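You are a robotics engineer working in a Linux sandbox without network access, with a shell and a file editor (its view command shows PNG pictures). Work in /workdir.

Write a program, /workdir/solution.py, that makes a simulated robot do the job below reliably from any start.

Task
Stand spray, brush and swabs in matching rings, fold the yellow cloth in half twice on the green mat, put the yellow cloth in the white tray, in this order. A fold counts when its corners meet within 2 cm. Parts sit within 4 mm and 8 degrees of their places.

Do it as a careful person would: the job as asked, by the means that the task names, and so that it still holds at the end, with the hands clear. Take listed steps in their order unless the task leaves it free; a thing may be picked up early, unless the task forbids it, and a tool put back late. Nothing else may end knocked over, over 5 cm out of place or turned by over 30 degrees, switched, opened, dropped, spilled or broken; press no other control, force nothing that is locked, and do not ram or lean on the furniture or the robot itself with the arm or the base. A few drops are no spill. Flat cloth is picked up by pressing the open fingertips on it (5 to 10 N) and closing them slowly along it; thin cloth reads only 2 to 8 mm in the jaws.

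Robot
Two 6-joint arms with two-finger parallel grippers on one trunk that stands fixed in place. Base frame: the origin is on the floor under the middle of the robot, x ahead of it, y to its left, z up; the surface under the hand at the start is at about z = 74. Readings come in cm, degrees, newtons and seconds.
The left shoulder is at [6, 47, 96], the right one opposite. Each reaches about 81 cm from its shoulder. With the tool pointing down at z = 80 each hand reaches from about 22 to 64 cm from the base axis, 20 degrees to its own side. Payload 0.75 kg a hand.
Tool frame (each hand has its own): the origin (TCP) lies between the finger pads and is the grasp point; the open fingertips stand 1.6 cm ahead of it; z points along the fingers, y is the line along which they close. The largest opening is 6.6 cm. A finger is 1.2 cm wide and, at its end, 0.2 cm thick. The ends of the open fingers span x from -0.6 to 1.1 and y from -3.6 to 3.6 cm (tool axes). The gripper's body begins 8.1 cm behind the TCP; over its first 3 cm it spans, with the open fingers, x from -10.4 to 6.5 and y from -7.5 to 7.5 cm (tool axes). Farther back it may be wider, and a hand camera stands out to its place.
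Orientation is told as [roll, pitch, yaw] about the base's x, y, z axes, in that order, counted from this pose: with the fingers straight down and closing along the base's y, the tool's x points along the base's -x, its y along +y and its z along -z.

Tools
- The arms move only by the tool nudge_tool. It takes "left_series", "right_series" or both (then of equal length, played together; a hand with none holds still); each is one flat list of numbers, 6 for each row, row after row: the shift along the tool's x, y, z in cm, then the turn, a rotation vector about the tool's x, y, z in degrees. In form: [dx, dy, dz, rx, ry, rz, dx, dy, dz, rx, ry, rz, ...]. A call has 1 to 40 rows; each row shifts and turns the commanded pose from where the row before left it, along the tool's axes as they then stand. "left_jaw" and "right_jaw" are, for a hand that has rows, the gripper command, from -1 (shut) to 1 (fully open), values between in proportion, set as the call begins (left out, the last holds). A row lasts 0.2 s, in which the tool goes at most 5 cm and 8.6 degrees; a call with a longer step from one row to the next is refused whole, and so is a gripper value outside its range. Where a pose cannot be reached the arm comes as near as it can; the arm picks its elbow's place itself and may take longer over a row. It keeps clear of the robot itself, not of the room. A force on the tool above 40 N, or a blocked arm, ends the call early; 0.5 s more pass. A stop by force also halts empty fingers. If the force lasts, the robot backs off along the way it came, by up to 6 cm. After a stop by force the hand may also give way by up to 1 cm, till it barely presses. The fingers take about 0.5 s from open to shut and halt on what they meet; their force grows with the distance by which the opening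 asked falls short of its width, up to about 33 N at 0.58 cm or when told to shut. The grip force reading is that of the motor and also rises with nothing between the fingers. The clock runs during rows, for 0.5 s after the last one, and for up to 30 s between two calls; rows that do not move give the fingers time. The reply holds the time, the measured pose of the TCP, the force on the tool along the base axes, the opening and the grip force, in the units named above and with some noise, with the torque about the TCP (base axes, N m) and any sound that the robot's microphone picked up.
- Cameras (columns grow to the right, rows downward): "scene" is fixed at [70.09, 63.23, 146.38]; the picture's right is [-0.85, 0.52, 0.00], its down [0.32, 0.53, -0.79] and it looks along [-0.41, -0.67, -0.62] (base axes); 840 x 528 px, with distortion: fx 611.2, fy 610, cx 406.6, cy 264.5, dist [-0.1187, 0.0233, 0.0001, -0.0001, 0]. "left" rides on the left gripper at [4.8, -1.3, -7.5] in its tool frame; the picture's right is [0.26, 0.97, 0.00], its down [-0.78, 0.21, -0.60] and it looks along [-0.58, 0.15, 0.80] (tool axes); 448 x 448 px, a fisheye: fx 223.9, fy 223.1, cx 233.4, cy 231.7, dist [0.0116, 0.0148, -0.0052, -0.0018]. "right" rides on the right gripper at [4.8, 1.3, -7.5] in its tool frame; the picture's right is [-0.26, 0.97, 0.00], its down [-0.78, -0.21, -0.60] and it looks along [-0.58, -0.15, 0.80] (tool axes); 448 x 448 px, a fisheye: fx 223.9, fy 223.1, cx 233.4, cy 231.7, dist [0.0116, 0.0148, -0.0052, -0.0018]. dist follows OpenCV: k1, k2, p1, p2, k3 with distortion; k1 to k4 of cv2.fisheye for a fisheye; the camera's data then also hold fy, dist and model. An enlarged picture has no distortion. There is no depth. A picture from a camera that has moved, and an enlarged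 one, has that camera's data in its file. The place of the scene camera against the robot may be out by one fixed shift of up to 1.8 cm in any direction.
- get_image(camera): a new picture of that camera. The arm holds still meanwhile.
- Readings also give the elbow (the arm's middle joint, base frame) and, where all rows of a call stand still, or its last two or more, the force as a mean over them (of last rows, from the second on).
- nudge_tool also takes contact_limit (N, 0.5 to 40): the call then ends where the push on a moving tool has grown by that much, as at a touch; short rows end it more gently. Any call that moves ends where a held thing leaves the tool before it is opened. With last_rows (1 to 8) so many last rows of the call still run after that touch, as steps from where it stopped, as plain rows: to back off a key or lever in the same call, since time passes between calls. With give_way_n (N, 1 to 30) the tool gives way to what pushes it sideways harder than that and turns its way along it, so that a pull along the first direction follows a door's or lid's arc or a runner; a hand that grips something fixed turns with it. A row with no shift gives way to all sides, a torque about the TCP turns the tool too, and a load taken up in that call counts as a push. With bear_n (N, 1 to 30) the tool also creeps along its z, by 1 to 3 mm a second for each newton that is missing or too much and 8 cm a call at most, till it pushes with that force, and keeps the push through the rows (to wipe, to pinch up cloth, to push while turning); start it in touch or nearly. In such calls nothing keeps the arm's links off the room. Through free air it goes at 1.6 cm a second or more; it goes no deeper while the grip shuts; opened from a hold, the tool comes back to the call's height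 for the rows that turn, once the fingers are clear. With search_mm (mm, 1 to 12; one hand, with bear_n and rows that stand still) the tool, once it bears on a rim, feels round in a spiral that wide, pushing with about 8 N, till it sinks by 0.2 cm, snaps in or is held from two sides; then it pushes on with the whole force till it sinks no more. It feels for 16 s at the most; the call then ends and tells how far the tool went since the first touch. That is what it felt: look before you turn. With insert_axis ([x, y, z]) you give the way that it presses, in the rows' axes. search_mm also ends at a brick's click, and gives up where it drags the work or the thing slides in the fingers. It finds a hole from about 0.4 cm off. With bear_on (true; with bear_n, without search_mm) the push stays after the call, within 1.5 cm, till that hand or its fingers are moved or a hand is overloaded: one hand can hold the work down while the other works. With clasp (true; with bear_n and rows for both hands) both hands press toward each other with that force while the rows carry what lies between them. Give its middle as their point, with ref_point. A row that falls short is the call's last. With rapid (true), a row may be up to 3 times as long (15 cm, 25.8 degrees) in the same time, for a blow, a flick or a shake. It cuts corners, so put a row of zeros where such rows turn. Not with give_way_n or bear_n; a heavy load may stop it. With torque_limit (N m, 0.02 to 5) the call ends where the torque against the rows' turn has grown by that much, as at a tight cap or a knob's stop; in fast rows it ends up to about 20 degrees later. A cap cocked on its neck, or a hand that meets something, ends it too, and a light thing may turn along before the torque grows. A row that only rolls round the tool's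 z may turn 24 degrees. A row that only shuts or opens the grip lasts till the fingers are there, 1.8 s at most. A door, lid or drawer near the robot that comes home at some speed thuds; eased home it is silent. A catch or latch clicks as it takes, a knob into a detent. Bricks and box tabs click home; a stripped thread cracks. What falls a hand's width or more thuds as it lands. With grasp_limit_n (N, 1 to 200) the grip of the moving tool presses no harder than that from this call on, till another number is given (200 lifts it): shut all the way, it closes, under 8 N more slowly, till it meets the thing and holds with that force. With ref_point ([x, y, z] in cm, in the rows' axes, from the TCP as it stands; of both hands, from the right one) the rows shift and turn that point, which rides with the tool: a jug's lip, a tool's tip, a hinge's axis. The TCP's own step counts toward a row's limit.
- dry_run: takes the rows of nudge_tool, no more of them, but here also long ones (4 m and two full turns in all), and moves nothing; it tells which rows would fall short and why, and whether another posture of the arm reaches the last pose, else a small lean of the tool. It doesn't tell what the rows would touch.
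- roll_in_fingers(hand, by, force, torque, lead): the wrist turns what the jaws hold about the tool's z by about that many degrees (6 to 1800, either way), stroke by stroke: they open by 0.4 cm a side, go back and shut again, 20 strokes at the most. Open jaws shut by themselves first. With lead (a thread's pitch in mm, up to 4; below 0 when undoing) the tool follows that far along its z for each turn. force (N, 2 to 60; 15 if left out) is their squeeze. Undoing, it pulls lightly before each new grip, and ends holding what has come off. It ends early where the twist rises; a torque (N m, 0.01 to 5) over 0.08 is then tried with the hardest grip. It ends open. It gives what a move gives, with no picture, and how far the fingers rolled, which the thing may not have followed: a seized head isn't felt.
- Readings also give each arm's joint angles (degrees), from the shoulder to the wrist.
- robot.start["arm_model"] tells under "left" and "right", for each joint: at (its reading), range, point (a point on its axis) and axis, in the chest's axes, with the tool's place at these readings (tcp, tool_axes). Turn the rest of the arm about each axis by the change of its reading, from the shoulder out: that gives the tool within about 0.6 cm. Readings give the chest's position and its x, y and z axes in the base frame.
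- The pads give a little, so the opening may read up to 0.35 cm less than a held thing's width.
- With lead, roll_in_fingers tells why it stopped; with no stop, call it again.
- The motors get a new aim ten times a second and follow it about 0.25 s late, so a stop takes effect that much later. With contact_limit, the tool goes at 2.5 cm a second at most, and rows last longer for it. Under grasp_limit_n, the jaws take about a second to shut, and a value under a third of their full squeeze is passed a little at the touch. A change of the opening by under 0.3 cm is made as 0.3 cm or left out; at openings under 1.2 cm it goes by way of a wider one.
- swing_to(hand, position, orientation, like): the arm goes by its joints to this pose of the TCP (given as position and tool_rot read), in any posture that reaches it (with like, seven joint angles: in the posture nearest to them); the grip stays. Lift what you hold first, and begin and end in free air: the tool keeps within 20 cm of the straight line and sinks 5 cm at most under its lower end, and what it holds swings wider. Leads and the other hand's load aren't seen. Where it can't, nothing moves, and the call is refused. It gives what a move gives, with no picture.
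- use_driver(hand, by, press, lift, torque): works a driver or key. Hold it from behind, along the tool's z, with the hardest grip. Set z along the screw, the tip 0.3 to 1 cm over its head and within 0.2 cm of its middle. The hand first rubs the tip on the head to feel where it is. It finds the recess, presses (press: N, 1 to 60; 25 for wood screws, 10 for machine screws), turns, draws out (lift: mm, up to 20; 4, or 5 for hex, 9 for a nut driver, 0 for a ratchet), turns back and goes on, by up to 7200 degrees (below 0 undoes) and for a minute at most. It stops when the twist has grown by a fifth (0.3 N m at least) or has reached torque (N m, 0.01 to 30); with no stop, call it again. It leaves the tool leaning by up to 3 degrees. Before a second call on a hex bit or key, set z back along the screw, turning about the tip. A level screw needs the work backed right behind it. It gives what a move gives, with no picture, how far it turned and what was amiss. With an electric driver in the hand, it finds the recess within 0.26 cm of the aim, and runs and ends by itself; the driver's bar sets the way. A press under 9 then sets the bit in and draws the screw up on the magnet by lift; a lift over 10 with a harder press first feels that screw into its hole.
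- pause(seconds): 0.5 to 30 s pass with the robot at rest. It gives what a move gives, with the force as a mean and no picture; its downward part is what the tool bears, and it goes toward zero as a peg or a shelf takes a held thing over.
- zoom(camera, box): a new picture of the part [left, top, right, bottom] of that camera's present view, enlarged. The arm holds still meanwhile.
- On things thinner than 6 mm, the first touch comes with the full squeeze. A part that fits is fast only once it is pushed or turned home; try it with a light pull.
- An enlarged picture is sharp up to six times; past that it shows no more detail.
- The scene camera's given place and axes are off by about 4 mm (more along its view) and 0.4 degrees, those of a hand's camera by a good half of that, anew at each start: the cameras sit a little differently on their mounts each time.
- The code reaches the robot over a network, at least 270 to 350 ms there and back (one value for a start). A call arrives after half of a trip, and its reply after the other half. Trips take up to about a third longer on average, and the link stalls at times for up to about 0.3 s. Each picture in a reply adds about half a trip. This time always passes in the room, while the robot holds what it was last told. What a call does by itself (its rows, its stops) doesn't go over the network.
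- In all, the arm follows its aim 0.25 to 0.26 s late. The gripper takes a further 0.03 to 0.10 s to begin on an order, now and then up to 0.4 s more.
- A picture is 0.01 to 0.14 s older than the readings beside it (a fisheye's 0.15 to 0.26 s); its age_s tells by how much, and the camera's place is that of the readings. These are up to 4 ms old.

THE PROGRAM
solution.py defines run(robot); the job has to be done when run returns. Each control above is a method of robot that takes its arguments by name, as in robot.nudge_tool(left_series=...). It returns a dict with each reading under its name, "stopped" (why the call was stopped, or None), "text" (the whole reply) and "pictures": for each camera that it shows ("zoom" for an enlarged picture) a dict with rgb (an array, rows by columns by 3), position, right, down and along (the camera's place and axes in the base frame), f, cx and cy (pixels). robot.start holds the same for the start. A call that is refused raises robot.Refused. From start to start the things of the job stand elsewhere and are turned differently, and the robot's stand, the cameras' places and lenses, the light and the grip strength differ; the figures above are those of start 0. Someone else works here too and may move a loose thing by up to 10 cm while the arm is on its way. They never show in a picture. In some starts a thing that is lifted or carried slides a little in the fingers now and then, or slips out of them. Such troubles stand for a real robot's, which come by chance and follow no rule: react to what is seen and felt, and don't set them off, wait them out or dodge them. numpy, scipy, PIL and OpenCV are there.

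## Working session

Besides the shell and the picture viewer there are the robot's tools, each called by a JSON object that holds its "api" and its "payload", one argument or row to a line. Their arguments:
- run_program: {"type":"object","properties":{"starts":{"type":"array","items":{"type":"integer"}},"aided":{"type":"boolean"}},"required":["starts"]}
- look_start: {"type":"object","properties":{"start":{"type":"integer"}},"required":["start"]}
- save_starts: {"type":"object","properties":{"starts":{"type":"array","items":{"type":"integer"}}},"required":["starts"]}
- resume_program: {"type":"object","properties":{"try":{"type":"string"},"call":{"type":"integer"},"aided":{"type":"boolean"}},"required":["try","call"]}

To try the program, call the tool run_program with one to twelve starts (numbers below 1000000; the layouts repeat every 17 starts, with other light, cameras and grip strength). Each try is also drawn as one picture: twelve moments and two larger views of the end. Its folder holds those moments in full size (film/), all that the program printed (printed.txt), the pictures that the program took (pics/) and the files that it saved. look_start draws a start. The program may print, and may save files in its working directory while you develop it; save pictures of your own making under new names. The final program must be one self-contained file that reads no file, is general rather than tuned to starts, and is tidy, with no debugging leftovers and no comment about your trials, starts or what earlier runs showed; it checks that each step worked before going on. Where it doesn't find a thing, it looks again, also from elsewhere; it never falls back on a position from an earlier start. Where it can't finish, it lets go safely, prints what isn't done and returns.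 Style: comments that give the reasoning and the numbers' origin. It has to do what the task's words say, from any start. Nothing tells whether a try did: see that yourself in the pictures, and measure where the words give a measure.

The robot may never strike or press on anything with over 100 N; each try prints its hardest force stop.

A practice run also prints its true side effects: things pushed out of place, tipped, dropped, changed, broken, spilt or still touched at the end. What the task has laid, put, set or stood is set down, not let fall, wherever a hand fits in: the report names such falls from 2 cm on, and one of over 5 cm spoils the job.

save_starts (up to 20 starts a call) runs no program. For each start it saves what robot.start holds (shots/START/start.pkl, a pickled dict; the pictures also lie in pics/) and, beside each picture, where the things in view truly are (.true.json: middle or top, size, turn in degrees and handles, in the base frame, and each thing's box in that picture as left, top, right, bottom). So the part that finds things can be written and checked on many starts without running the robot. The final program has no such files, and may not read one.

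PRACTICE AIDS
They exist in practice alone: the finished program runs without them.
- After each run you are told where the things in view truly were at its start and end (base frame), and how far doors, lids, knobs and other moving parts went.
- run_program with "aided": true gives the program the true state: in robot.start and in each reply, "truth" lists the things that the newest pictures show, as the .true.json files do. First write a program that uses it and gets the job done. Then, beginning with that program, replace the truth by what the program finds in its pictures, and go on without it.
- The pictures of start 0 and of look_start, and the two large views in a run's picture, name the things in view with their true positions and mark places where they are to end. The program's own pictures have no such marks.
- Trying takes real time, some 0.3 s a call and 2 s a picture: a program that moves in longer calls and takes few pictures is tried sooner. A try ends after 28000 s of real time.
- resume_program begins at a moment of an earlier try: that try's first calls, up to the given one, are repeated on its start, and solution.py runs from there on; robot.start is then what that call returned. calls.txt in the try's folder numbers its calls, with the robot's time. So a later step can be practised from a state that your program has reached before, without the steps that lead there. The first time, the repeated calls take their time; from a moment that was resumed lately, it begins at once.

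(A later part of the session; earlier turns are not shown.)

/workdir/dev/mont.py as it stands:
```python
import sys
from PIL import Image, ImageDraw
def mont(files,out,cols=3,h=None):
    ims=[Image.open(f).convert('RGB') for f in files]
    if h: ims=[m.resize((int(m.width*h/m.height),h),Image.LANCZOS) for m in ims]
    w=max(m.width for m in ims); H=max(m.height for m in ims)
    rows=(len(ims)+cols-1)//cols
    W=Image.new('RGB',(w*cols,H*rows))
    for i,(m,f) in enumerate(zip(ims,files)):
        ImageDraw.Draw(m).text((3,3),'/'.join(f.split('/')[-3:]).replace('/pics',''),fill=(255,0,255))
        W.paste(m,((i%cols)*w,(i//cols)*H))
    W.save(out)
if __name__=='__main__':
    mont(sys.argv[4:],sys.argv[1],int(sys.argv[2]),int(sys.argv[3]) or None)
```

```bash
cd /workdir; cat src/g_cloth.py; cat src/b_rig.py
```

```text
# ---------------------------------------------------------------- seeing the cloth

LAYER = 0.2   # the cloth's thickness


def cloth_border(view, z):
    """The cloth's outline in a view, laid on a level: points and outward normals."""
    pixels, normals, within, beyond = border(view, is_yellow, np.array([1.0, 0.0, -1.0]))
    points, normals = on_level(view, pixels, normals, z)
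    # A dark grey neighbour is a finger or an arm in front of the cloth, not its edge.
    keep = view.shows(points + 0.3 * normals) & (is_green(beyond) | (beyond.max(1) > 0.45 * within.max(1)))
    return points[keep], normals[keep]


def cloth_outline(views, middle, z):
    """The outline of what is yellow in some view and green in none; None if that is no more than a scrap."""
    step, half = 0.2, 36
    grid = table_grid(middle, half, step) + UP * (z - TABLE)
    yellow, green = np.zeros((2, len(grid)), bool)
    for view in views:
        colours, shown = view.colours(grid), view.shows(grid)
        yellow |= is_yellow(colours) & shown
        green |= is_green(colours) & shown
    side = round(len(grid) ** 0.5)
    area = cv2.morphologyEx((yellow & ~green).reshape(side, side).astype(np.uint8), cv2.MORPH_OPEN, np.ones((3, 3)))
    LOG.image(np.dstack([area * 255, yellow.reshape(side, side) * np.uint8(255), green.reshape(side, side) * np.uint8(100)]).transpose(1, 0, 2)[::-1, ::-1].copy(), 'map')  # dbg
    contour = max(cv2.findContours(area, cv2.RETR_EXTERNAL, cv2.CHAIN_APPROX_NONE)[0], key=cv2.contourArea, default=None)
    if contour is None or cv2.contourArea(contour) * step ** 2 < 80:
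        return None
    return grid.reshape(side, side, 3)[contour[:, 0, 1], contour[:, 0, 0]]


class Sheet:
    """The cloth as it lies, open or folded: a four-sided figure.

    Its corners are counted from the near left one: near left, near right, far right, far left.
    """

    def __init__(self, outline):
        self.outline = outline
        yaw = (cv2.minAreaRect(outline[:, :2].astype(np.float32))[2] + 45) % 90 - 45
        self.away, self.left = heading(yaw), heading(yaw + 90)
        self.normals = [(a * self.away, b * self.left) for a, b in ((-1, 1), (-1, -1), (1, -1), (1, 1))]
        self.corners = np.array([outline[np.argmax(outline @ (a + b))] for a, b in self.normals])
        self.middle = self.corners.mean(0)
        self.size = np.ptp(outline @ self.away), np.ptp(outline @ self.left)


def corner_in(view, guess, normals, reach):
    """Where two edges with about these normals meet near a guess; None if they don't show there."""
    points, outward = cloth_border(view, guess[2])
    corner = guess
    for band in (reach, reach, 0.7, 0.5, 0.5):
        shift = np.zeros(3)
        for normal, other in (normals, normals[::-1]):
            along, out = (corner - points) @ other, (points - corner) @ normal
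            # The edges wave over a hand's length, so only their last 5 cm count.
            use = (outward @ normal > 0.8) & (np.abs(out) < band + 0.2 * along) & (along > 0.4) & (along < 5)
            if use.sum() < 5 or np.ptp(along[use]) < 1.2:
                return None
            shift += normal * np.polyfit(along[use], out[use], 1)[1]
        corner = corner + shift
    return corner


# ---------------------------------------------------------------- handling the cloth

def smooth_step(x):
    x = np.clip(x, 0, 1)
    return x * x * (3 - 2 * x)


def mirrored(vector, normal):
    return vector - 2 * (vector @ normal) * normal


def level(vector):
    return at_height(vector, 0)


class Touch:
    """A hand's stance on the cloth: one fingertip on `spot`, the other toward `out` from it.

    A positive roll lowers the outer fingertip.
    """

    def __init__(self, hand, spot, out, roll=0.0, lean=0):
        self.hand, self.spot, self.out = hand, spot, out
        radial = bearing(spot - hand.shoulder)
        self.yaw = min((bearing(out) + 90, bearing(out) - 90), key=lambda yaw: abs(wrap(yaw - radial)))
        # Both tips must touch, so the tool may lean only in the plane of its pads: as little as reach allows.
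        for self.lean in range(lean, 47, 2):
            self.axes = turn(np.cross(UP, out) * roll) @ tool_axes(self.yaw, self.lean)
            self.tip = np.array([min(0.06 * self.lean, 0.6), 0, TIP])   # leaning, a tip stands on its corner
            self.reachable = all(hand.reaches(self.over(height, 4)) for height in (-1, 5))
            if self.reachable:
                break

    def pose(self, point, axes):
        return point - axes @ self.tip, axes

    def over(self, height, opening=0.0):
        return self.pose(self.spot + self.out * opening / 2 + UP * height, self.axes)

    @property
    def point(self):
        """The middle between the fingertips."""
        return self.hand.pose[0] + self.hand.pose[1] @ self.tip

    def bearing_down(self, force):
        """The options of a call that presses straight down, however the tool leans."""
        return {"bear_n": force, "insert_axis": (-UP @ self.hand.pose[1]).round(3).tolist()}


class Folder:
    def __init__(self, bench):
        self.bench, self.rig = bench, bench.rig

    def see(self, layers):
        """The cloth from both hands, shut and well above it, and from the scene camera."""
        bench, rig = self.bench, self.rig
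        bench.travel({hand: (bench.mat.middle + [-11, 15 * hand.side, 20], tool_axes(0)) for hand in rig.hands},
                     jaws={hand: 0 for hand in rig.hands}, step=4.0)
        views = [bench.locate(hand) for hand in rig.hands] + [rig.look()]
        outline = cloth_outline(views, bench.mat.middle, MAT_TOP + layers * LAYER)
        if outline is None:
            raise Trouble("the yellow cloth was not found")
        sheet = Sheet(outline)
        P('sheet', sheet.corners[:, :2].round(1).tolist(), np.round(sheet.size, 1), TRUE('yellow cloth'))  # dbg
        return sheet

    def hover(self, touches, height, opening=0.0):
        """Bring hands over their spots, and let their cameras tell where they truly are."""
        self.bench.travel({touch.hand: touch.over(height, opening) for touch in touches},
                          jaws={touch.hand: opening for touch in touches})
        return [self.bench.locate(touch.hand) for touch in touches]

    def press(self, touch, force, opening=0.0):
        """Set the fingertips down. Where they stop tells the hand's height better than its camera did."""
        hand = touch.hand
        self.rig.move({hand: [touch.over(1.5, opening), touch.over(-0.2, opening)]}, step=0.6, pressing=True)
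        P('  near', hand.name, touch.point - touch.spot - touch.out * opening / 2)  # dbg
        self.rig.stay([hand], 7, **touch.bearing_down(force))
        P('  touch', hand.name, touch.point - touch.spot - touch.out * opening / 2, LOG.calls[-1][hand.name]['F'])  # dbg
        hand.correct(UP * (touch.spot[2] - 0.1 - touch.point[2]), np.eye(3))   # the cloth gives by 1 mm
        touch.spot = at_height(touch.point - touch.out * opening / 2, touch.spot[2])

    def work_jaws(self, touch, openings, force):
        """Open or shut by small steps while the hand follows, so that the inner finger stays put."""
        for opening in openings:
            self.rig.push({touch.hand: level(touch.spot + touch.out * opening / 2 - touch.point)}, 2,
                          jaws={touch.hand: opening}, grasp_limit_n=SQUEEZE, **touch.bearing_down(force))
            P('  jaws', touch.hand.name, touch.hand.opening, touch.point - touch.spot - touch.out * touch.hand.opening / 2, LOG.calls[-1][touch.hand.name]['F'])  # dbg

    def lift(self, touch, height):
        """Pressing has crept the command down by an unknown length, so it is taken back until the tips rise."""
        hand = touch.hand
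        for _ in range(5):
            hand.goal = hand.read
            self.rig.move({hand: [raised(hand.pose, max(height, 1.0))]}, step=1.0)
            if touch.point[2] > touch.spot[2] + height / 3:
                break

    def drag(self, touch, shift, force=3):
        self.press(touch, force)
        goal = touch.spot + shift
        for _ in range(4):
            left = level(goal - touch.point)
            if length(left) < 0.2:
                break
            self.rig.push({touch.hand: left}, int(length(left) / 0.8) + 1, **touch.bearing_down(force))
            P('  dragged', touch.hand.name, touch.point - goal, LOG.calls[-1][touch.hand.name]['F'])  # dbg
        self.lift(touch, 3)


# ---------------------------------------------------------------- the robot

FULL_OPENING = 6.6
TIP = 1.6            # the fingertips stand this far ahead of the TCP
# Friction lets each joint rest anywhere within so many degrees of its aim (measured with small steps).
DEAD_BAND = np.array([0.14, 1.05, 0.42, 0.12, 0.23, 0.12])
SAG = 0.033          # degrees that the shoulder hangs lower for each further cm of reach (measured)


def finger_corners(opening, side):
    """Corners of one finger in the tool frame: a wedge that widens from its tip to 5.2 by 2.7 cm."""
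    levels = ((TIP, 0.6, 0.0, 0.3), (-3.5, 2.7, 0.0, 2.7), (-8.1, 2.3, 0.0, 2.7))
    return np.array([[x, side * (opening / 2 + y), z]
                     for z, half, *faces in levels for x in (-half, half) for y in faces])


class Hand:
    """One hand: its readings, its arm's geometry, and how far it truly lies from where it is read.

    The true pose differs from the read one by a shift and a turn about the TCP that change only slowly
    with the posture, so they are kept from one look of the hand's camera to the next.
    """

    def __init__(self, name, start):
        self.name = name
        self.side = 1 if name == "left" else -1
        model = start["arm_model"][name]
        chain = np.array([model["point"][k] for k in (1, 3, 5)] + [model["tcp"]], float)
        self.shoulder = start["chest position"] + chain[0] @ start["chest axes"]
        self.upper_arm, self.forearm, self.wrist_to_tcp = length(np.diff(chain, axis=0))
        self.shift, self.rotation = np.zeros(3), np.eye(3)
        self.slack = np.zeros(6)   # where each joint's aim lies in its dead band
        self.note(start)
        self.anchor()

    def note(self, reply):
        angles = Rotation.from_euler("xyz", reply[self.name + "_tool_rot"], degrees=True)
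        self.read = np.array(reply[self.name + "_position"], float), angles.as_matrix() @ FINGERS_DOWN
        self.opening = reply[self.name + "_finger_gap"]

    @property
    def pose(self):
        return self.read[0] + self.shift, self.rotation @ self.read[1]

    def as_read(self, pose):
        return pose[0] - self.shift, self.rotation.T @ pose[1]

    def correct(self, shift, rotation):
        self.shift, self.rotation = self.shift + shift, rotation @ self.rotation

    def elbow_and_wrist(self, read):
        wrist = read[0] - self.wrist_to_tcp * read[1][:, 2]
        span = wrist - self.shoulder
        along = (length(span) + (self.upper_arm ** 2 - self.forearm ** 2) / length(span)) / 2
        rise = np.sqrt(max(self.upper_arm ** 2 - along ** 2, 4.0))
        return self.shoulder + along * unit(span) + rise * across(unit(span), UP), wrist

    def reaches(self, pose):
        """Within reach with 1.2 cm to spare, and with the wrist bent: a straight one spins the forearm."""
        read = self.as_read(pose)
        elbow, wrist = self.elbow_and_wrist(read)
        return (length(wrist - self.shoulder) < self.upper_arm + self.forearm - 1.2
                and unit(wrist - elbow) @ read[1][:, 2] < np.cos(np.radians(20)))

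    def jacobian(self, read):
        """How the tool shifts and turns for one degree of each of the six joints."""
        elbow, wrist = self.elbow_and_wrist(read)
        hinge, forearm, tool = unit(np.cross(UP, wrist - self.shoulder)), unit(wrist - elbow), read[1][:, 2]
        axes = np.array([UP, hinge, hinge, forearm, unit(np.cross(forearm, tool)), tool])
        pivots = np.array([self.shoulder, self.shoulder, elbow, wrist, wrist, wrist])
        return np.c_[np.radians(np.cross(axes, read[0] - pivots)), axes].T

    def joint_steps(self, start, end):
        """The joints' steps between two near poses (damped, for a stretched arm)."""
        jacobian = self.jacobian(end)
        step = np.r_[end[0] - start[0], turn_vector(end[1] @ start[1].T)]
        return np.linalg.solve(jacobian.T @ jacobian + 1e-4 * np.eye(6), jacobian.T @ step)

    def aim_for(self, read):
        """The command under which the arm, with its present slack, rests at a pose."""
        lag = self.slack.copy()
        lag[1] -= SAG * (length((read[0] - self.shoulder)[:2]) - 30)
        step = self.jacobian(read) @ lag
        return read[0] + step[:3], turn(step[3:]) @ read[1]

    def lead(self, start, end):
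        """The command for a short step: each joint that has to move is aimed across its dead band first."""
        # The factor lets a step of a tenth of the band ask for all of it, yet ignores the readings' noise.
        self.slack = np.clip(self.slack + 20 * self.joint_steps(start, end), -DEAD_BAND, DEAD_BAND)
        return self.aim_for(end)

    def anchor(self):
        """Count further steps from where the hand has got to."""
        self.goal, self.aim = self.read, self.aim_for(self.read)


def steps_between(starts, ends, step, angle):
    """Several hands' moves, cut into as many equal steps as the longest needs."""
    count = max(max(length(b[0] - a[0]) / step, length(turn_vector(b[1] @ a[1].T)) / angle, 1)
                for a, b in zip(starts, ends))
    count = int(np.ceil(count))
    return [[blend(a, b, (k + 1) / count) for a, b in zip(starts, ends)] for k in range(count)]


class Rig:
    """The robot's controls, in true poses."""

    def __init__(self, robot):
        self.robot = robot
        self.left, self.right = self.hands = Hand("left", robot.start), Hand("right", robot.start)
        self.scene_error = np.zeros(3), np.eye(3)

    def play(self, hands, stages, jaws=None, hold=0, **options):
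        """Lead the commanded poses through stages (one pose a hand). Returns why it was stopped, or None."""
        rows = []
        for stage in stages:
            for aims in steps_between([hand.aim for hand in hands], stage, 4.9, 8.4):   # the limits of a row
                rows.append([np.r_[(aim[0] - hand.aim[0]) @ hand.aim[1], turn_vector(hand.aim[1].T @ aim[1])]
                             for hand, aim in zip(hands, aims)])
                for hand, aim in zip(hands, aims):
                    hand.aim = aim
        rows = np.array(rows + [np.zeros((len(hands), 6))] * hold).round(4)
        for hand, opening in (jaws or {}).items():
            options[hand.name + "_jaw"] = float(np.clip(2 * opening / FULL_OPENING - 1, -1, 1))
        for first in range(0, len(rows), 40):
            series = {hand.name + "_series": rows[first:first + 40, k].ravel().tolist() for k, hand in enumerate(hands)}
            reply = self.robot.nudge_tool(**series, **options)
            for hand in self.hands:
                hand.note(reply)
            LOG.call(self, hands, reply, options)  # dbg
            if reply["stopped"]:
                for hand in hands:
                    # A stop makes the measured pose the commanded one.
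                    hand.goal, hand.aim, hand.slack = hand.read, hand.read, np.zeros(6)
                break
        return reply["stopped"]

    def move(self, paths, step=3.0, pressing=False, **options):
        """Take hands through lists of true poses, `step` cm to a row of 0.2 s.

        With `pressing`, what a hand falls short is kept as a push, and the next move goes on from the goal.
        """
        hands = list(paths)
        last, stages = [hand.goal for hand in hands], []
        for poses in zip(*paths.values()):
            for reads in steps_between(last, [hand.as_read(pose) for hand, pose in zip(hands, poses)], step, 6.5):
                stages.append([hand.lead(a, b) for hand, a, b in zip(hands, last, reads)])
                last = reads
        for hand, goal in zip(hands, last):
            hand.goal = goal
        stopped = self.play(hands, stages, **options)
        if not (pressing or stopped):
            for hand in hands:
                hand.anchor()
        return stopped

    def stay(self, hands, rows, **options):
        return self.play(hands, [[hand.aim for hand in hands]], hold=rows - 1, **options)

    def push(self, shifts, rows, **options):
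        """Shift the commands of hands that touch something, so that they keep their push."""
        self.play(list(shifts), [[(hand.aim[0] + shift * (k + 1) / rows, hand.aim[1]) for hand, shift in shifts.items()]
                                 for k in range(rows)], **options)

    def ease(self, hands):
        """Take a push back without moving."""
        for hand in hands:
            hand.goal = hand.read
        self.move({hand: [hand.pose] for hand in hands}, hold=1)

    def look(self, hand=None, box=None):
        """A picture from a hand's camera or the scene camera, whole or enlarged, in its true place."""
        camera = hand.name if hand else "scene"
        if box is None:
            view = View(self.robot.get_image(camera=camera)["pictures"][camera])
        else:
            view = View(self.robot.zoom(camera=camera, box=box)["pictures"]["zoom"])
        LOG.picture(self, hand, view)  # dbg
        if hand is None:
            return view.moved(*self.scene_error, view.eye)
        view = view.moved(hand.shift, hand.rotation, hand.read[0])
        point, axes = hand.pose
        for side in (1, -1):
            corners = finger_corners(hand.opening, side)
            # Points along all chords, since a fisheye bends the finger's edges.
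            chords = corners[:, None, None] + np.linspace(0, 1, 5)[:, None] * (corners - corners[:, None])[:, :, None]
            chords = chords.reshape(-1, 3)
            view.block(point + chords[chords[:, 2] > -6] @ axes.T, margin=0.02 * view.f[0])
        if view.fisheye:
            pixels = np.dstack(np.meshgrid(*map(np.arange, view.size)))
            # The lens shows 61 degrees to each side, and the gripper's body fills what looks backward.
            rays = view.rays(pixels)
            view.blocked |= (rays @ view.axes[:, 2] < np.cos(np.radians(61))) | (rays @ axes[:, 2] < 0.1)
        return view

    def enlarge(self, hand, whole, points, margin):
        """An enlarged picture of some points, with a margin in cm; `whole` is the camera's present view."""
        pixels = whole.project(points)
        middle = (pixels.min(0) + pixels.max(0)) / 2
        half = np.ptp(pixels, axis=0) / 2 + margin * whole.f / length(np.mean(points, 0) - whole.eye)
        half = whole.size * np.clip((half / whole.size).max(), 1 / 12, 1 / 3)   # sharp up to six times
        middle = np.clip(middle, half, whole.size - half)
        return self.look(hand, [int(x) for x in np.r_[middle - half, middle + half]])
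```

View /tmp/m.png

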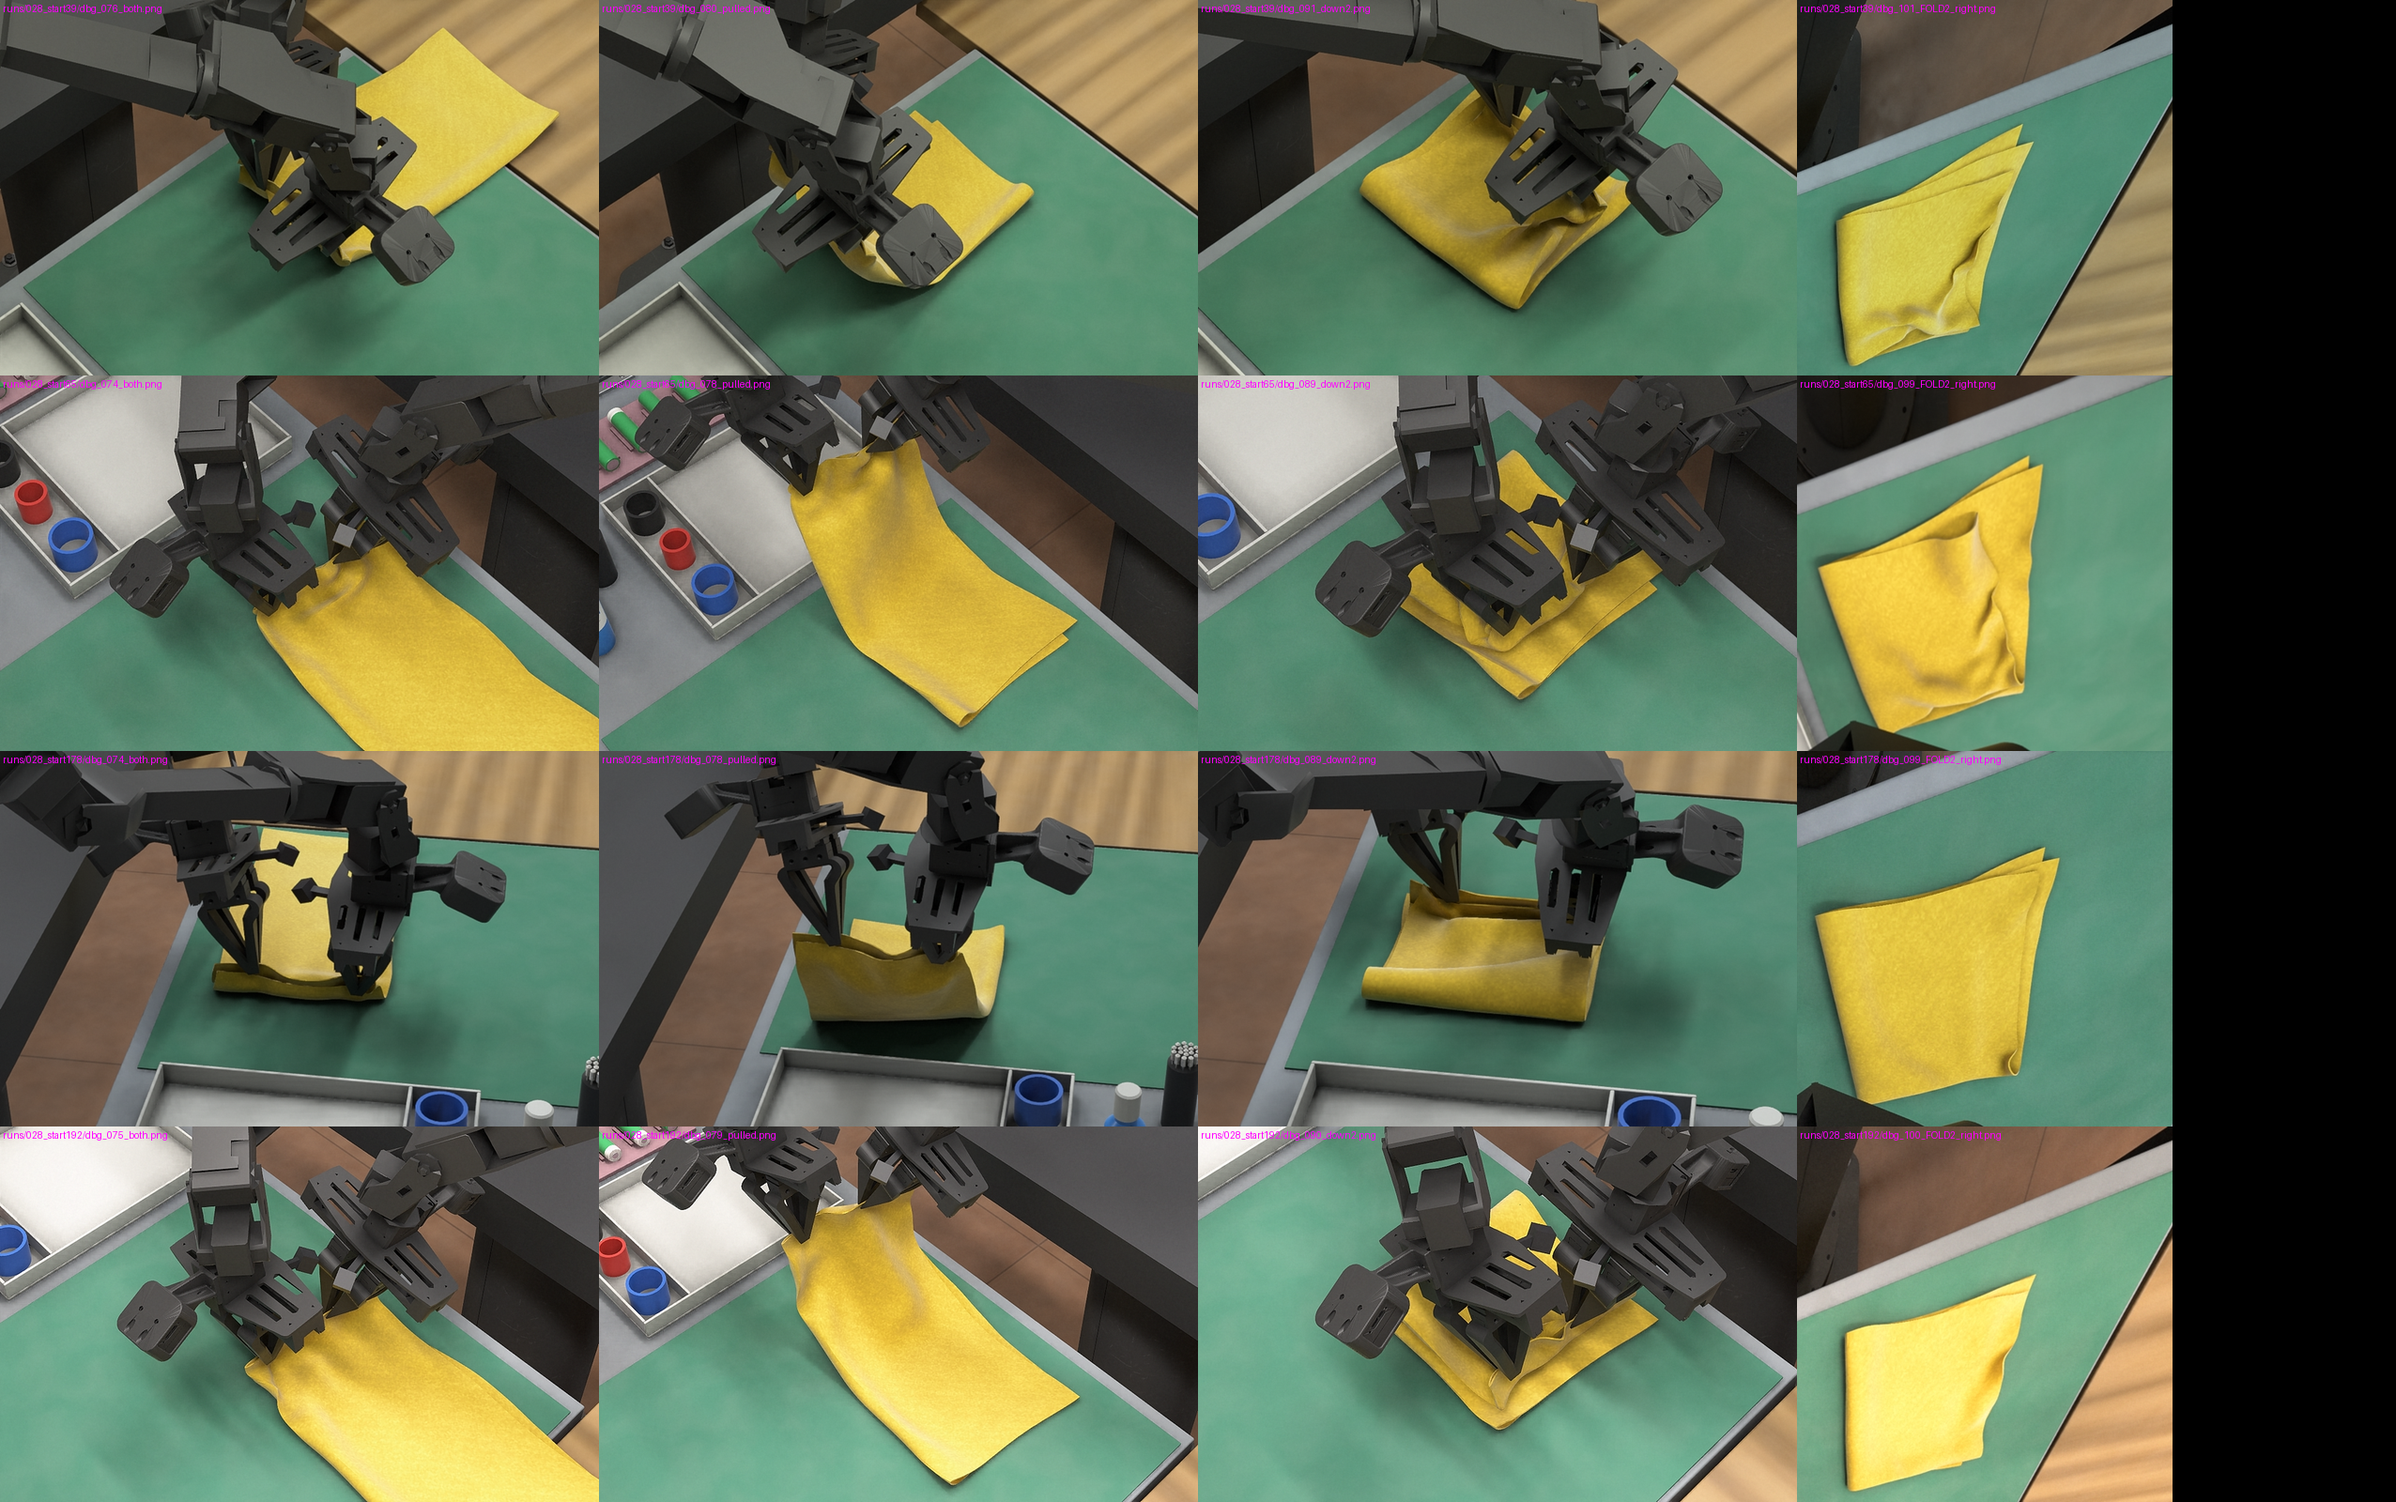

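```bash
cd /workdir; python3 dev/mont.py /tmp/m.png 6 260 $(for s in 25 39 65 71 101 106 129 142 154 178 192 1; do ls runs/028_start$s/dbg_*pinch.png | head -2; done); cat src/e_bench.py; cat src/dbg.py
```

```text
# ---------------------------------------------------------------- what is known of the bench

TRAVEL = TABLE + 16.5   # at this height of the TCP the whole hand clears the standing spray
GOOD_FIT = 0.55         # a right fit has 0.7 and more of its outline on edges, a wrong one under 0.5


class Bench:
    """Where the mat, the tray and the loose items were last seen, and the ways to look for them."""

    def __init__(self, robot):
        self.rig = Rig(robot)
        self.left, self.right = self.rig.hands
        self.mat = self.tray = None
        self.places = {}     # (foot, axis) of each item that isn't in its ring
        self.filled = []     # the items that are

    def locate(self, hand, spread=(0.4, 1.5)):
        """Correct a hand's pose by what its camera sees of the mat; returns the corrected view."""
        view = self.rig.look(hand)
        about = hand.pose[0]
        shift, rotation, count = register(view, self.mat, about, spread)
        P('locate', hand.name, shift, turn_vector(rotation), count)  # dbg
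        if count < 60:
            return view
        hand.correct(shift, rotation)
        return view.moved(shift, rotation, about)

    def survey(self):
        """Find the mat, and calibrate all three cameras on it."""
        scene = self.rig.look()
        self.mat = find_mat(scene)
        if self.mat is None:
            # The arms may hide it: with the hands apart, any of the cameras will do.
            self.rig.move({hand: [(np.array([32, 22 * hand.side, TABLE + 30]), tool_axes(0))] for hand in self.rig.hands})
            scene = self.rig.look()
            self.mat = find_mat(scene) or find_mat(self.rig.look(self.left)) or find_mat(self.rig.look(self.right))
        if self.mat is None:
            raise Trouble("the green mat was not found")
        self.rig.move({hand: [(self.mat.middle + [-10, 13 * hand.side, 18], tool_axes(0))] for hand in self.rig.hands},
                      step=4.5, hold=1)
        for hand in self.rig.hands:
            self.locate(hand, (2.0, 5.0))
        # The arms know the base frame better than the scene camera does, so the mat is placed by them.
        common = at_height((self.left.shift + self.right.shift) / 2, 0)
        self.mat = Mat(self.mat.middle - common, self.mat.yaw)
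        for hand in self.rig.hands:
            hand.correct(-common, np.eye(3))
        self.rig.scene_error = register(scene, self.mat, scene.eye, (2.0, 0.5))[:2]
        P('mat', self.mat.middle, self.mat.yaw, self.left.shift, self.right.shift)  # dbg

    def parked(self, hand):
        """A pose beside the mat's near corner, out of the other hand's way."""
        return self.mat.middle + [-15, 28 * hand.side, 22], tool_axes(0)

    def travel(self, poses, **options):
        """Take hands to poses by way of the travelling height."""
        def lifted(pose):
            return at_height(pose[0], max(pose[0][2], TRAVEL)), pose[1]

        return self.rig.move({hand: [lifted(hand.pose), lifted(pose), pose] for hand, pose in poses.items()},
                             hold=1, **options)

    def overview(self, spot):
        """Views of a spot from the right hand, above and in front of it, and from the scene camera."""
        hand = self.right
        yaw = bearing(spot - hand.shoulder)
        self.travel({hand: (at_height(spot, TABLE + 19) - heading(yaw) * 9, tool_axes(yaw, 25))},
                    jaws={hand: FULL_OPENING}, step=4.0)
        return [self.locate(hand), self.rig.look()]

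    def overviews(self, spot):
        """One overview after another: first of a spot, then of the places round it."""
        for offset in ((0, 0), (4, 13), (4, -13), (-14, 8), (-14, -14), (0, 0)):
            yield self.overview(spot + np.r_[offset, 0])

    def work_area(self):
        """The table as far as the right hand reaches."""
        grid = table_grid(self.right.shoulder, 80, 0.4)
        return grid[(length(grid - at_height(self.right.shoulder, TABLE)) < 80) & (grid[:, 0] > 20)]

    def see_tray(self, views):
        """Follow the tray in the first view, or else look for it anew in all. Tells whether it was seen."""
        for anew in (False, True):
            guess = find_tray(views, self.work_area(), self.filled) if anew else self.tray
            if guess is not None:
                tray, fit = guess.fitted(views[:1])
                P('tray', anew, tray.foot, round(tray.yaw, 1), round(fit, 2), TRUE('white tray'))  # dbg
                if fit > GOOD_FIT:
                    self.tray = tray
                    return True
        return False

    def beyond_tray(self):
        """The spot from which the rings and the things behind them show in one picture."""
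        self.tray = self.tray or find_tray([self.rig.look()], self.work_area(), self.filled)
        if self.tray is None:
            return self.mat.middle + [8, -MAT_SIZE * 0.8, 0]   # the right arm's own part of the table
        return self.tray.foot + heading(self.tray.yaw) * 8

    def see_items(self, views):
        """Note which items stand in their rings and where the others are; those not seen are forgotten."""
        grid = self.work_area()
        grid = grid[~self.tray.holds(grid, 0.5) & (length(grid - self.tray.foot) < 40)]
        self.places = {}
        for item in ITEMS:
            if item in self.filled:
                continue
            foot, mark = find_standing(views, item, grid)
            if mark > 0.3:
                foot, _, fit = fit_item(views[:1], item, foot, UP, (1, 1, 0.3), 0.1, 0.8)
                P('found', item.name, foot, round(mark, 2), round(fit, 2), TRUE(NAMES[item.name]))  # dbg
                if fit > GOOD_FIT:
                    self.places[item] = foot, UP

    def obstacles(self, but=None):
        return np.concatenate([self.tray.surface()] + [item.surface(*place) for item, place in self.places.items()
                                                       if item is not but])


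import os as _os, re as _re, pickle as _pickle
from PIL import Image as _Image
np.set_printoptions(precision=2, suppress=True, linewidth=200)
_m = _re.findall(r'start(\d+)', _os.getcwd())
START = int(_m[0]) if _m else -1
VAR = START // 17
class _Log:
    def __init__(s): s.f = open('out.txt', 'w') if _m else None; s.calls = []; s.n = 0; s.pics = []; s.truth = {}; s.clock = 0; s.ims = []
    def wrap(s, robot):
        log = s
        class W:
            def __getattr__(w, k):
                a = getattr(robot, k)
                if k in ('start', 'Refused'): return a
                def f(**kw):
                    r = a(**kw); log.n += 1; log.clock = r.get('clock', log.clock); log.see(r); return r
                return f
        s.see(robot.start); return W()
    def see(s, r):
        for t in r.get('truth') or []: s.truth[t['name'] + ('_top' if 'top' in t else '')] = t
    def call(s, rig, aims, reply, options):
        s.calls.append(dict(n=s.n, opt=dict(options), stopped=reply['stopped'], clock=reply['clock'], **{h.name: dict(aim=h.aim, read=h.read, joints=reply[h.name + '_joint angles'], slack=h.slack, moved=h in aims, gap=h.opening, F=reply[h.name + '_wrist_force']) for h in rig.hands}))
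        extra = [l for l in reply['text'].split('\n') if l and not _re.match('(clock|left_|right_|chest|left joints|right joints|truth)', l)]
        if extra or reply['stopped']: P('   text:', reply['stopped'], extra)
    def picture(s, rig, hand, view):
        s.pics.append(dict(n=s.n, cam=hand.name if hand else 'scene', off=(hand.shift, hand.rotation, hand.read[0]) if hand else rig.scene_error, pose=hand.pose if hand else None, gap=hand.opening if hand else None))
    drawing = False
    def edges(s, view, points, seen, good, first):
        if first: s.e = []
        s.e.append((view, points, seen, good))
    def draw(s, H):
        s.cov = np.linalg.inv(H)
        if not s.drawing: return
        last = s.e[-len(s.e) // 7:]
        for view in {id(e[0]): e[0] for e in last}.values():
            U = np.concatenate([view.project(e[1]) for e in last if e[0] is view]); S = np.concatenate([e[2] for e in last if e[0] is view]); G = np.concatenate([e[3] for e in last if e[0] is view])
            if not S.any(): continue
            a = np.maximum(U[S].min(0) - 15, 0).astype(int); b = np.minimum(U[S].max(0) + 15, view.size).astype(int); z = 300 / max(b - a)
            m = cv2.resize(view.rgb[a[1]:b[1], a[0]:b[0]], None, fx=z, fy=z, interpolation=cv2.INTER_CUBIC)
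            for u, sn, g in zip(U, S, G): cv2.circle(m, tuple(((u - a + .5) * z).astype(int).tolist()), 1, (0, 255, 0) if g else (255, 0, 255) if sn else (255, 255, 0), -1)
            s.k = getattr(s, 'k', 0) + 1; cv2.putText(m, str(s.n), (2, 12), 0, .45, (255, 255, 0)); s.image(m, '%03d' % s.k)
    def keep(s, tag, *views, **extra):
        if _m: _pickle.dump(dict(views=[{k: v for k, v in w.__dict__.items() if k != 'smooth'} for w in views], truth=s.truth.get('yellow cloth'), **extra), open(f'keep_{s.n:03d}_{tag}.pkl', 'wb'))
    def save(s):
        _pickle.dump(dict(calls=s.calls, pics=s.pics), open('log.pkl', 'wb'))
    def image(s, m, tag=''):
        if _m: _Image.fromarray(m).save(f'dbg_{s.n:03d}_{tag}.png')
        else: s.ims.append(m)
LOG = _Log()
def P(*a): print(f'#{LOG.n} t={LOG.clock:.0f}', *a, file=LOG.f, flush=True)
def SHOW(tag, *hands):
    for h in hands:
        p, R = h.pose; P(tag, h.name[0], p, Rotation.from_matrix(R @ FINGERS_DOWN).as_euler('xyz', degrees=True).round(1), 'gap', h.opening, 'lag', h.aim[0] - h.read[0], 'F', LOG.calls[-1][h.name]['F'])
def TRUE(name):
    t = LOG.truth.get(name); return None if t is None else (t.get('own_corners') or (t.get('centre'), t.get('tilt')))

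def SHOWMISS(poses):
    P('  miss', *[x for h, p in poses.items() for x in (h.name[0], p[0] - h.pose[0], turn_vector(p[1] @ h.pose[1].T).round(1))])
NAMES = dict(spray='screen spray', brush='dust brush', swabs='swab tube')
```

View /tmp/m.png

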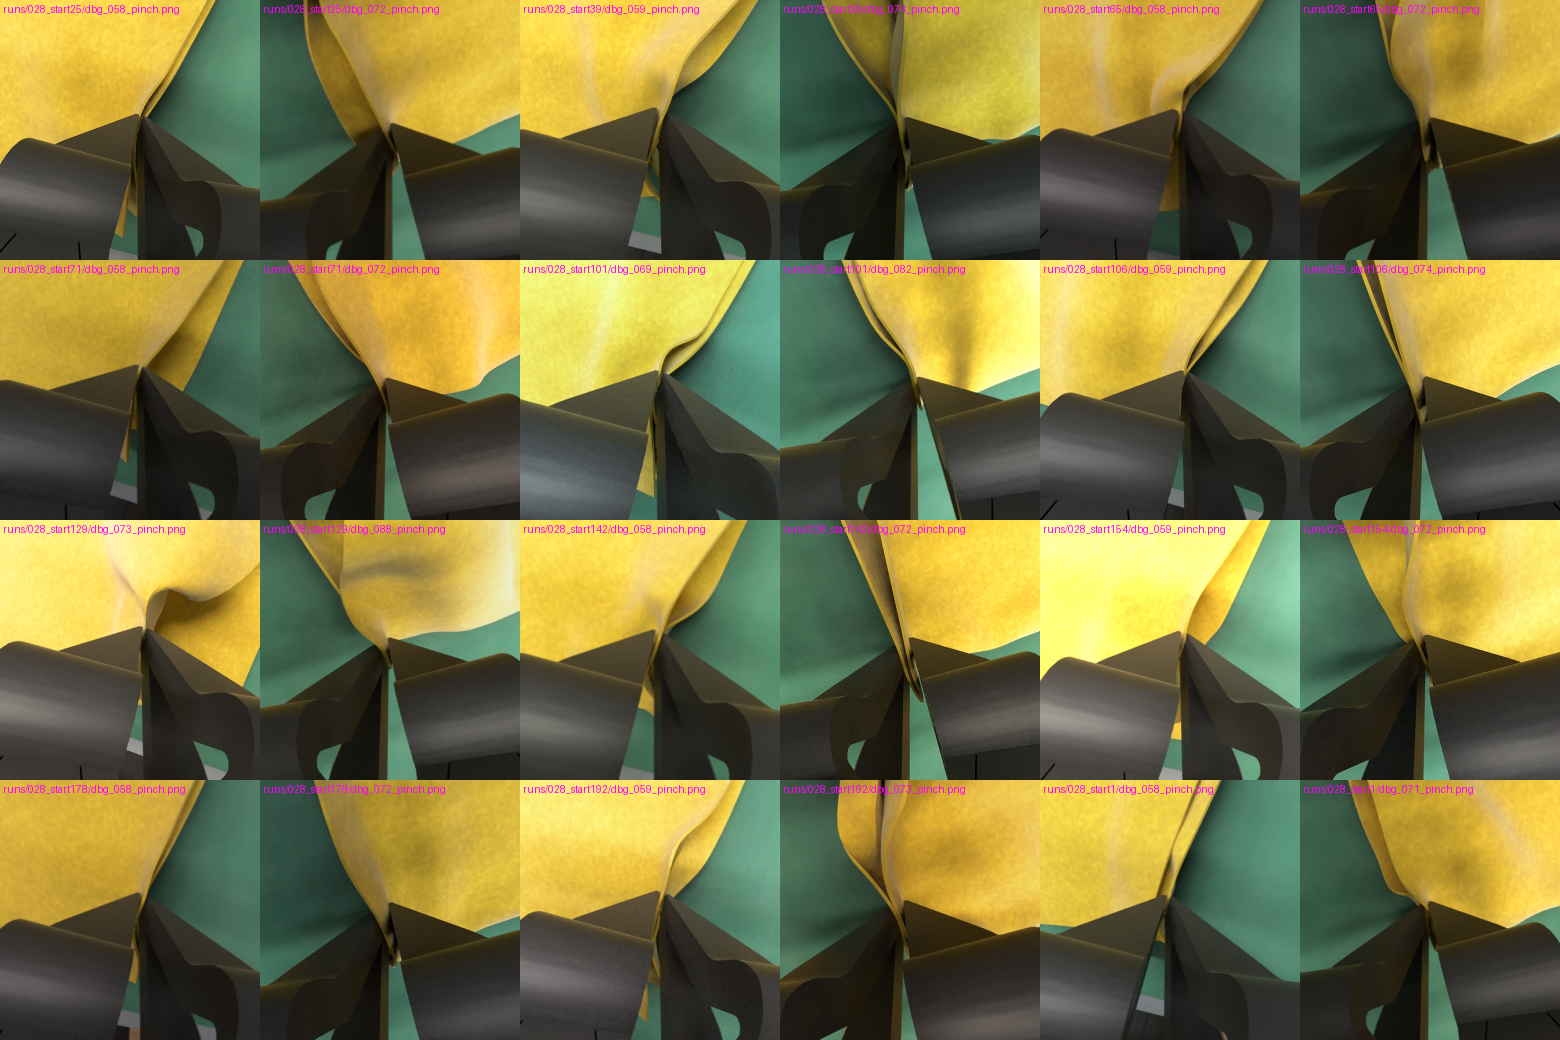

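```bash
cd /workdir; python3 dev/mont.py /tmp/m.png 6 330 $(for s in 101 106 178 25 65 192; do ls runs/028_start$s/dbg_*FIX2_left.png; ls runs/028_start$s/dbg_*pinch.png | tail -1;  ls runs/028_start$s/dbg_*overT.png runs/028_start$s/dbg_*TRAY_right.png; done | grep -v FIX2)
```

```text
(no output)
```

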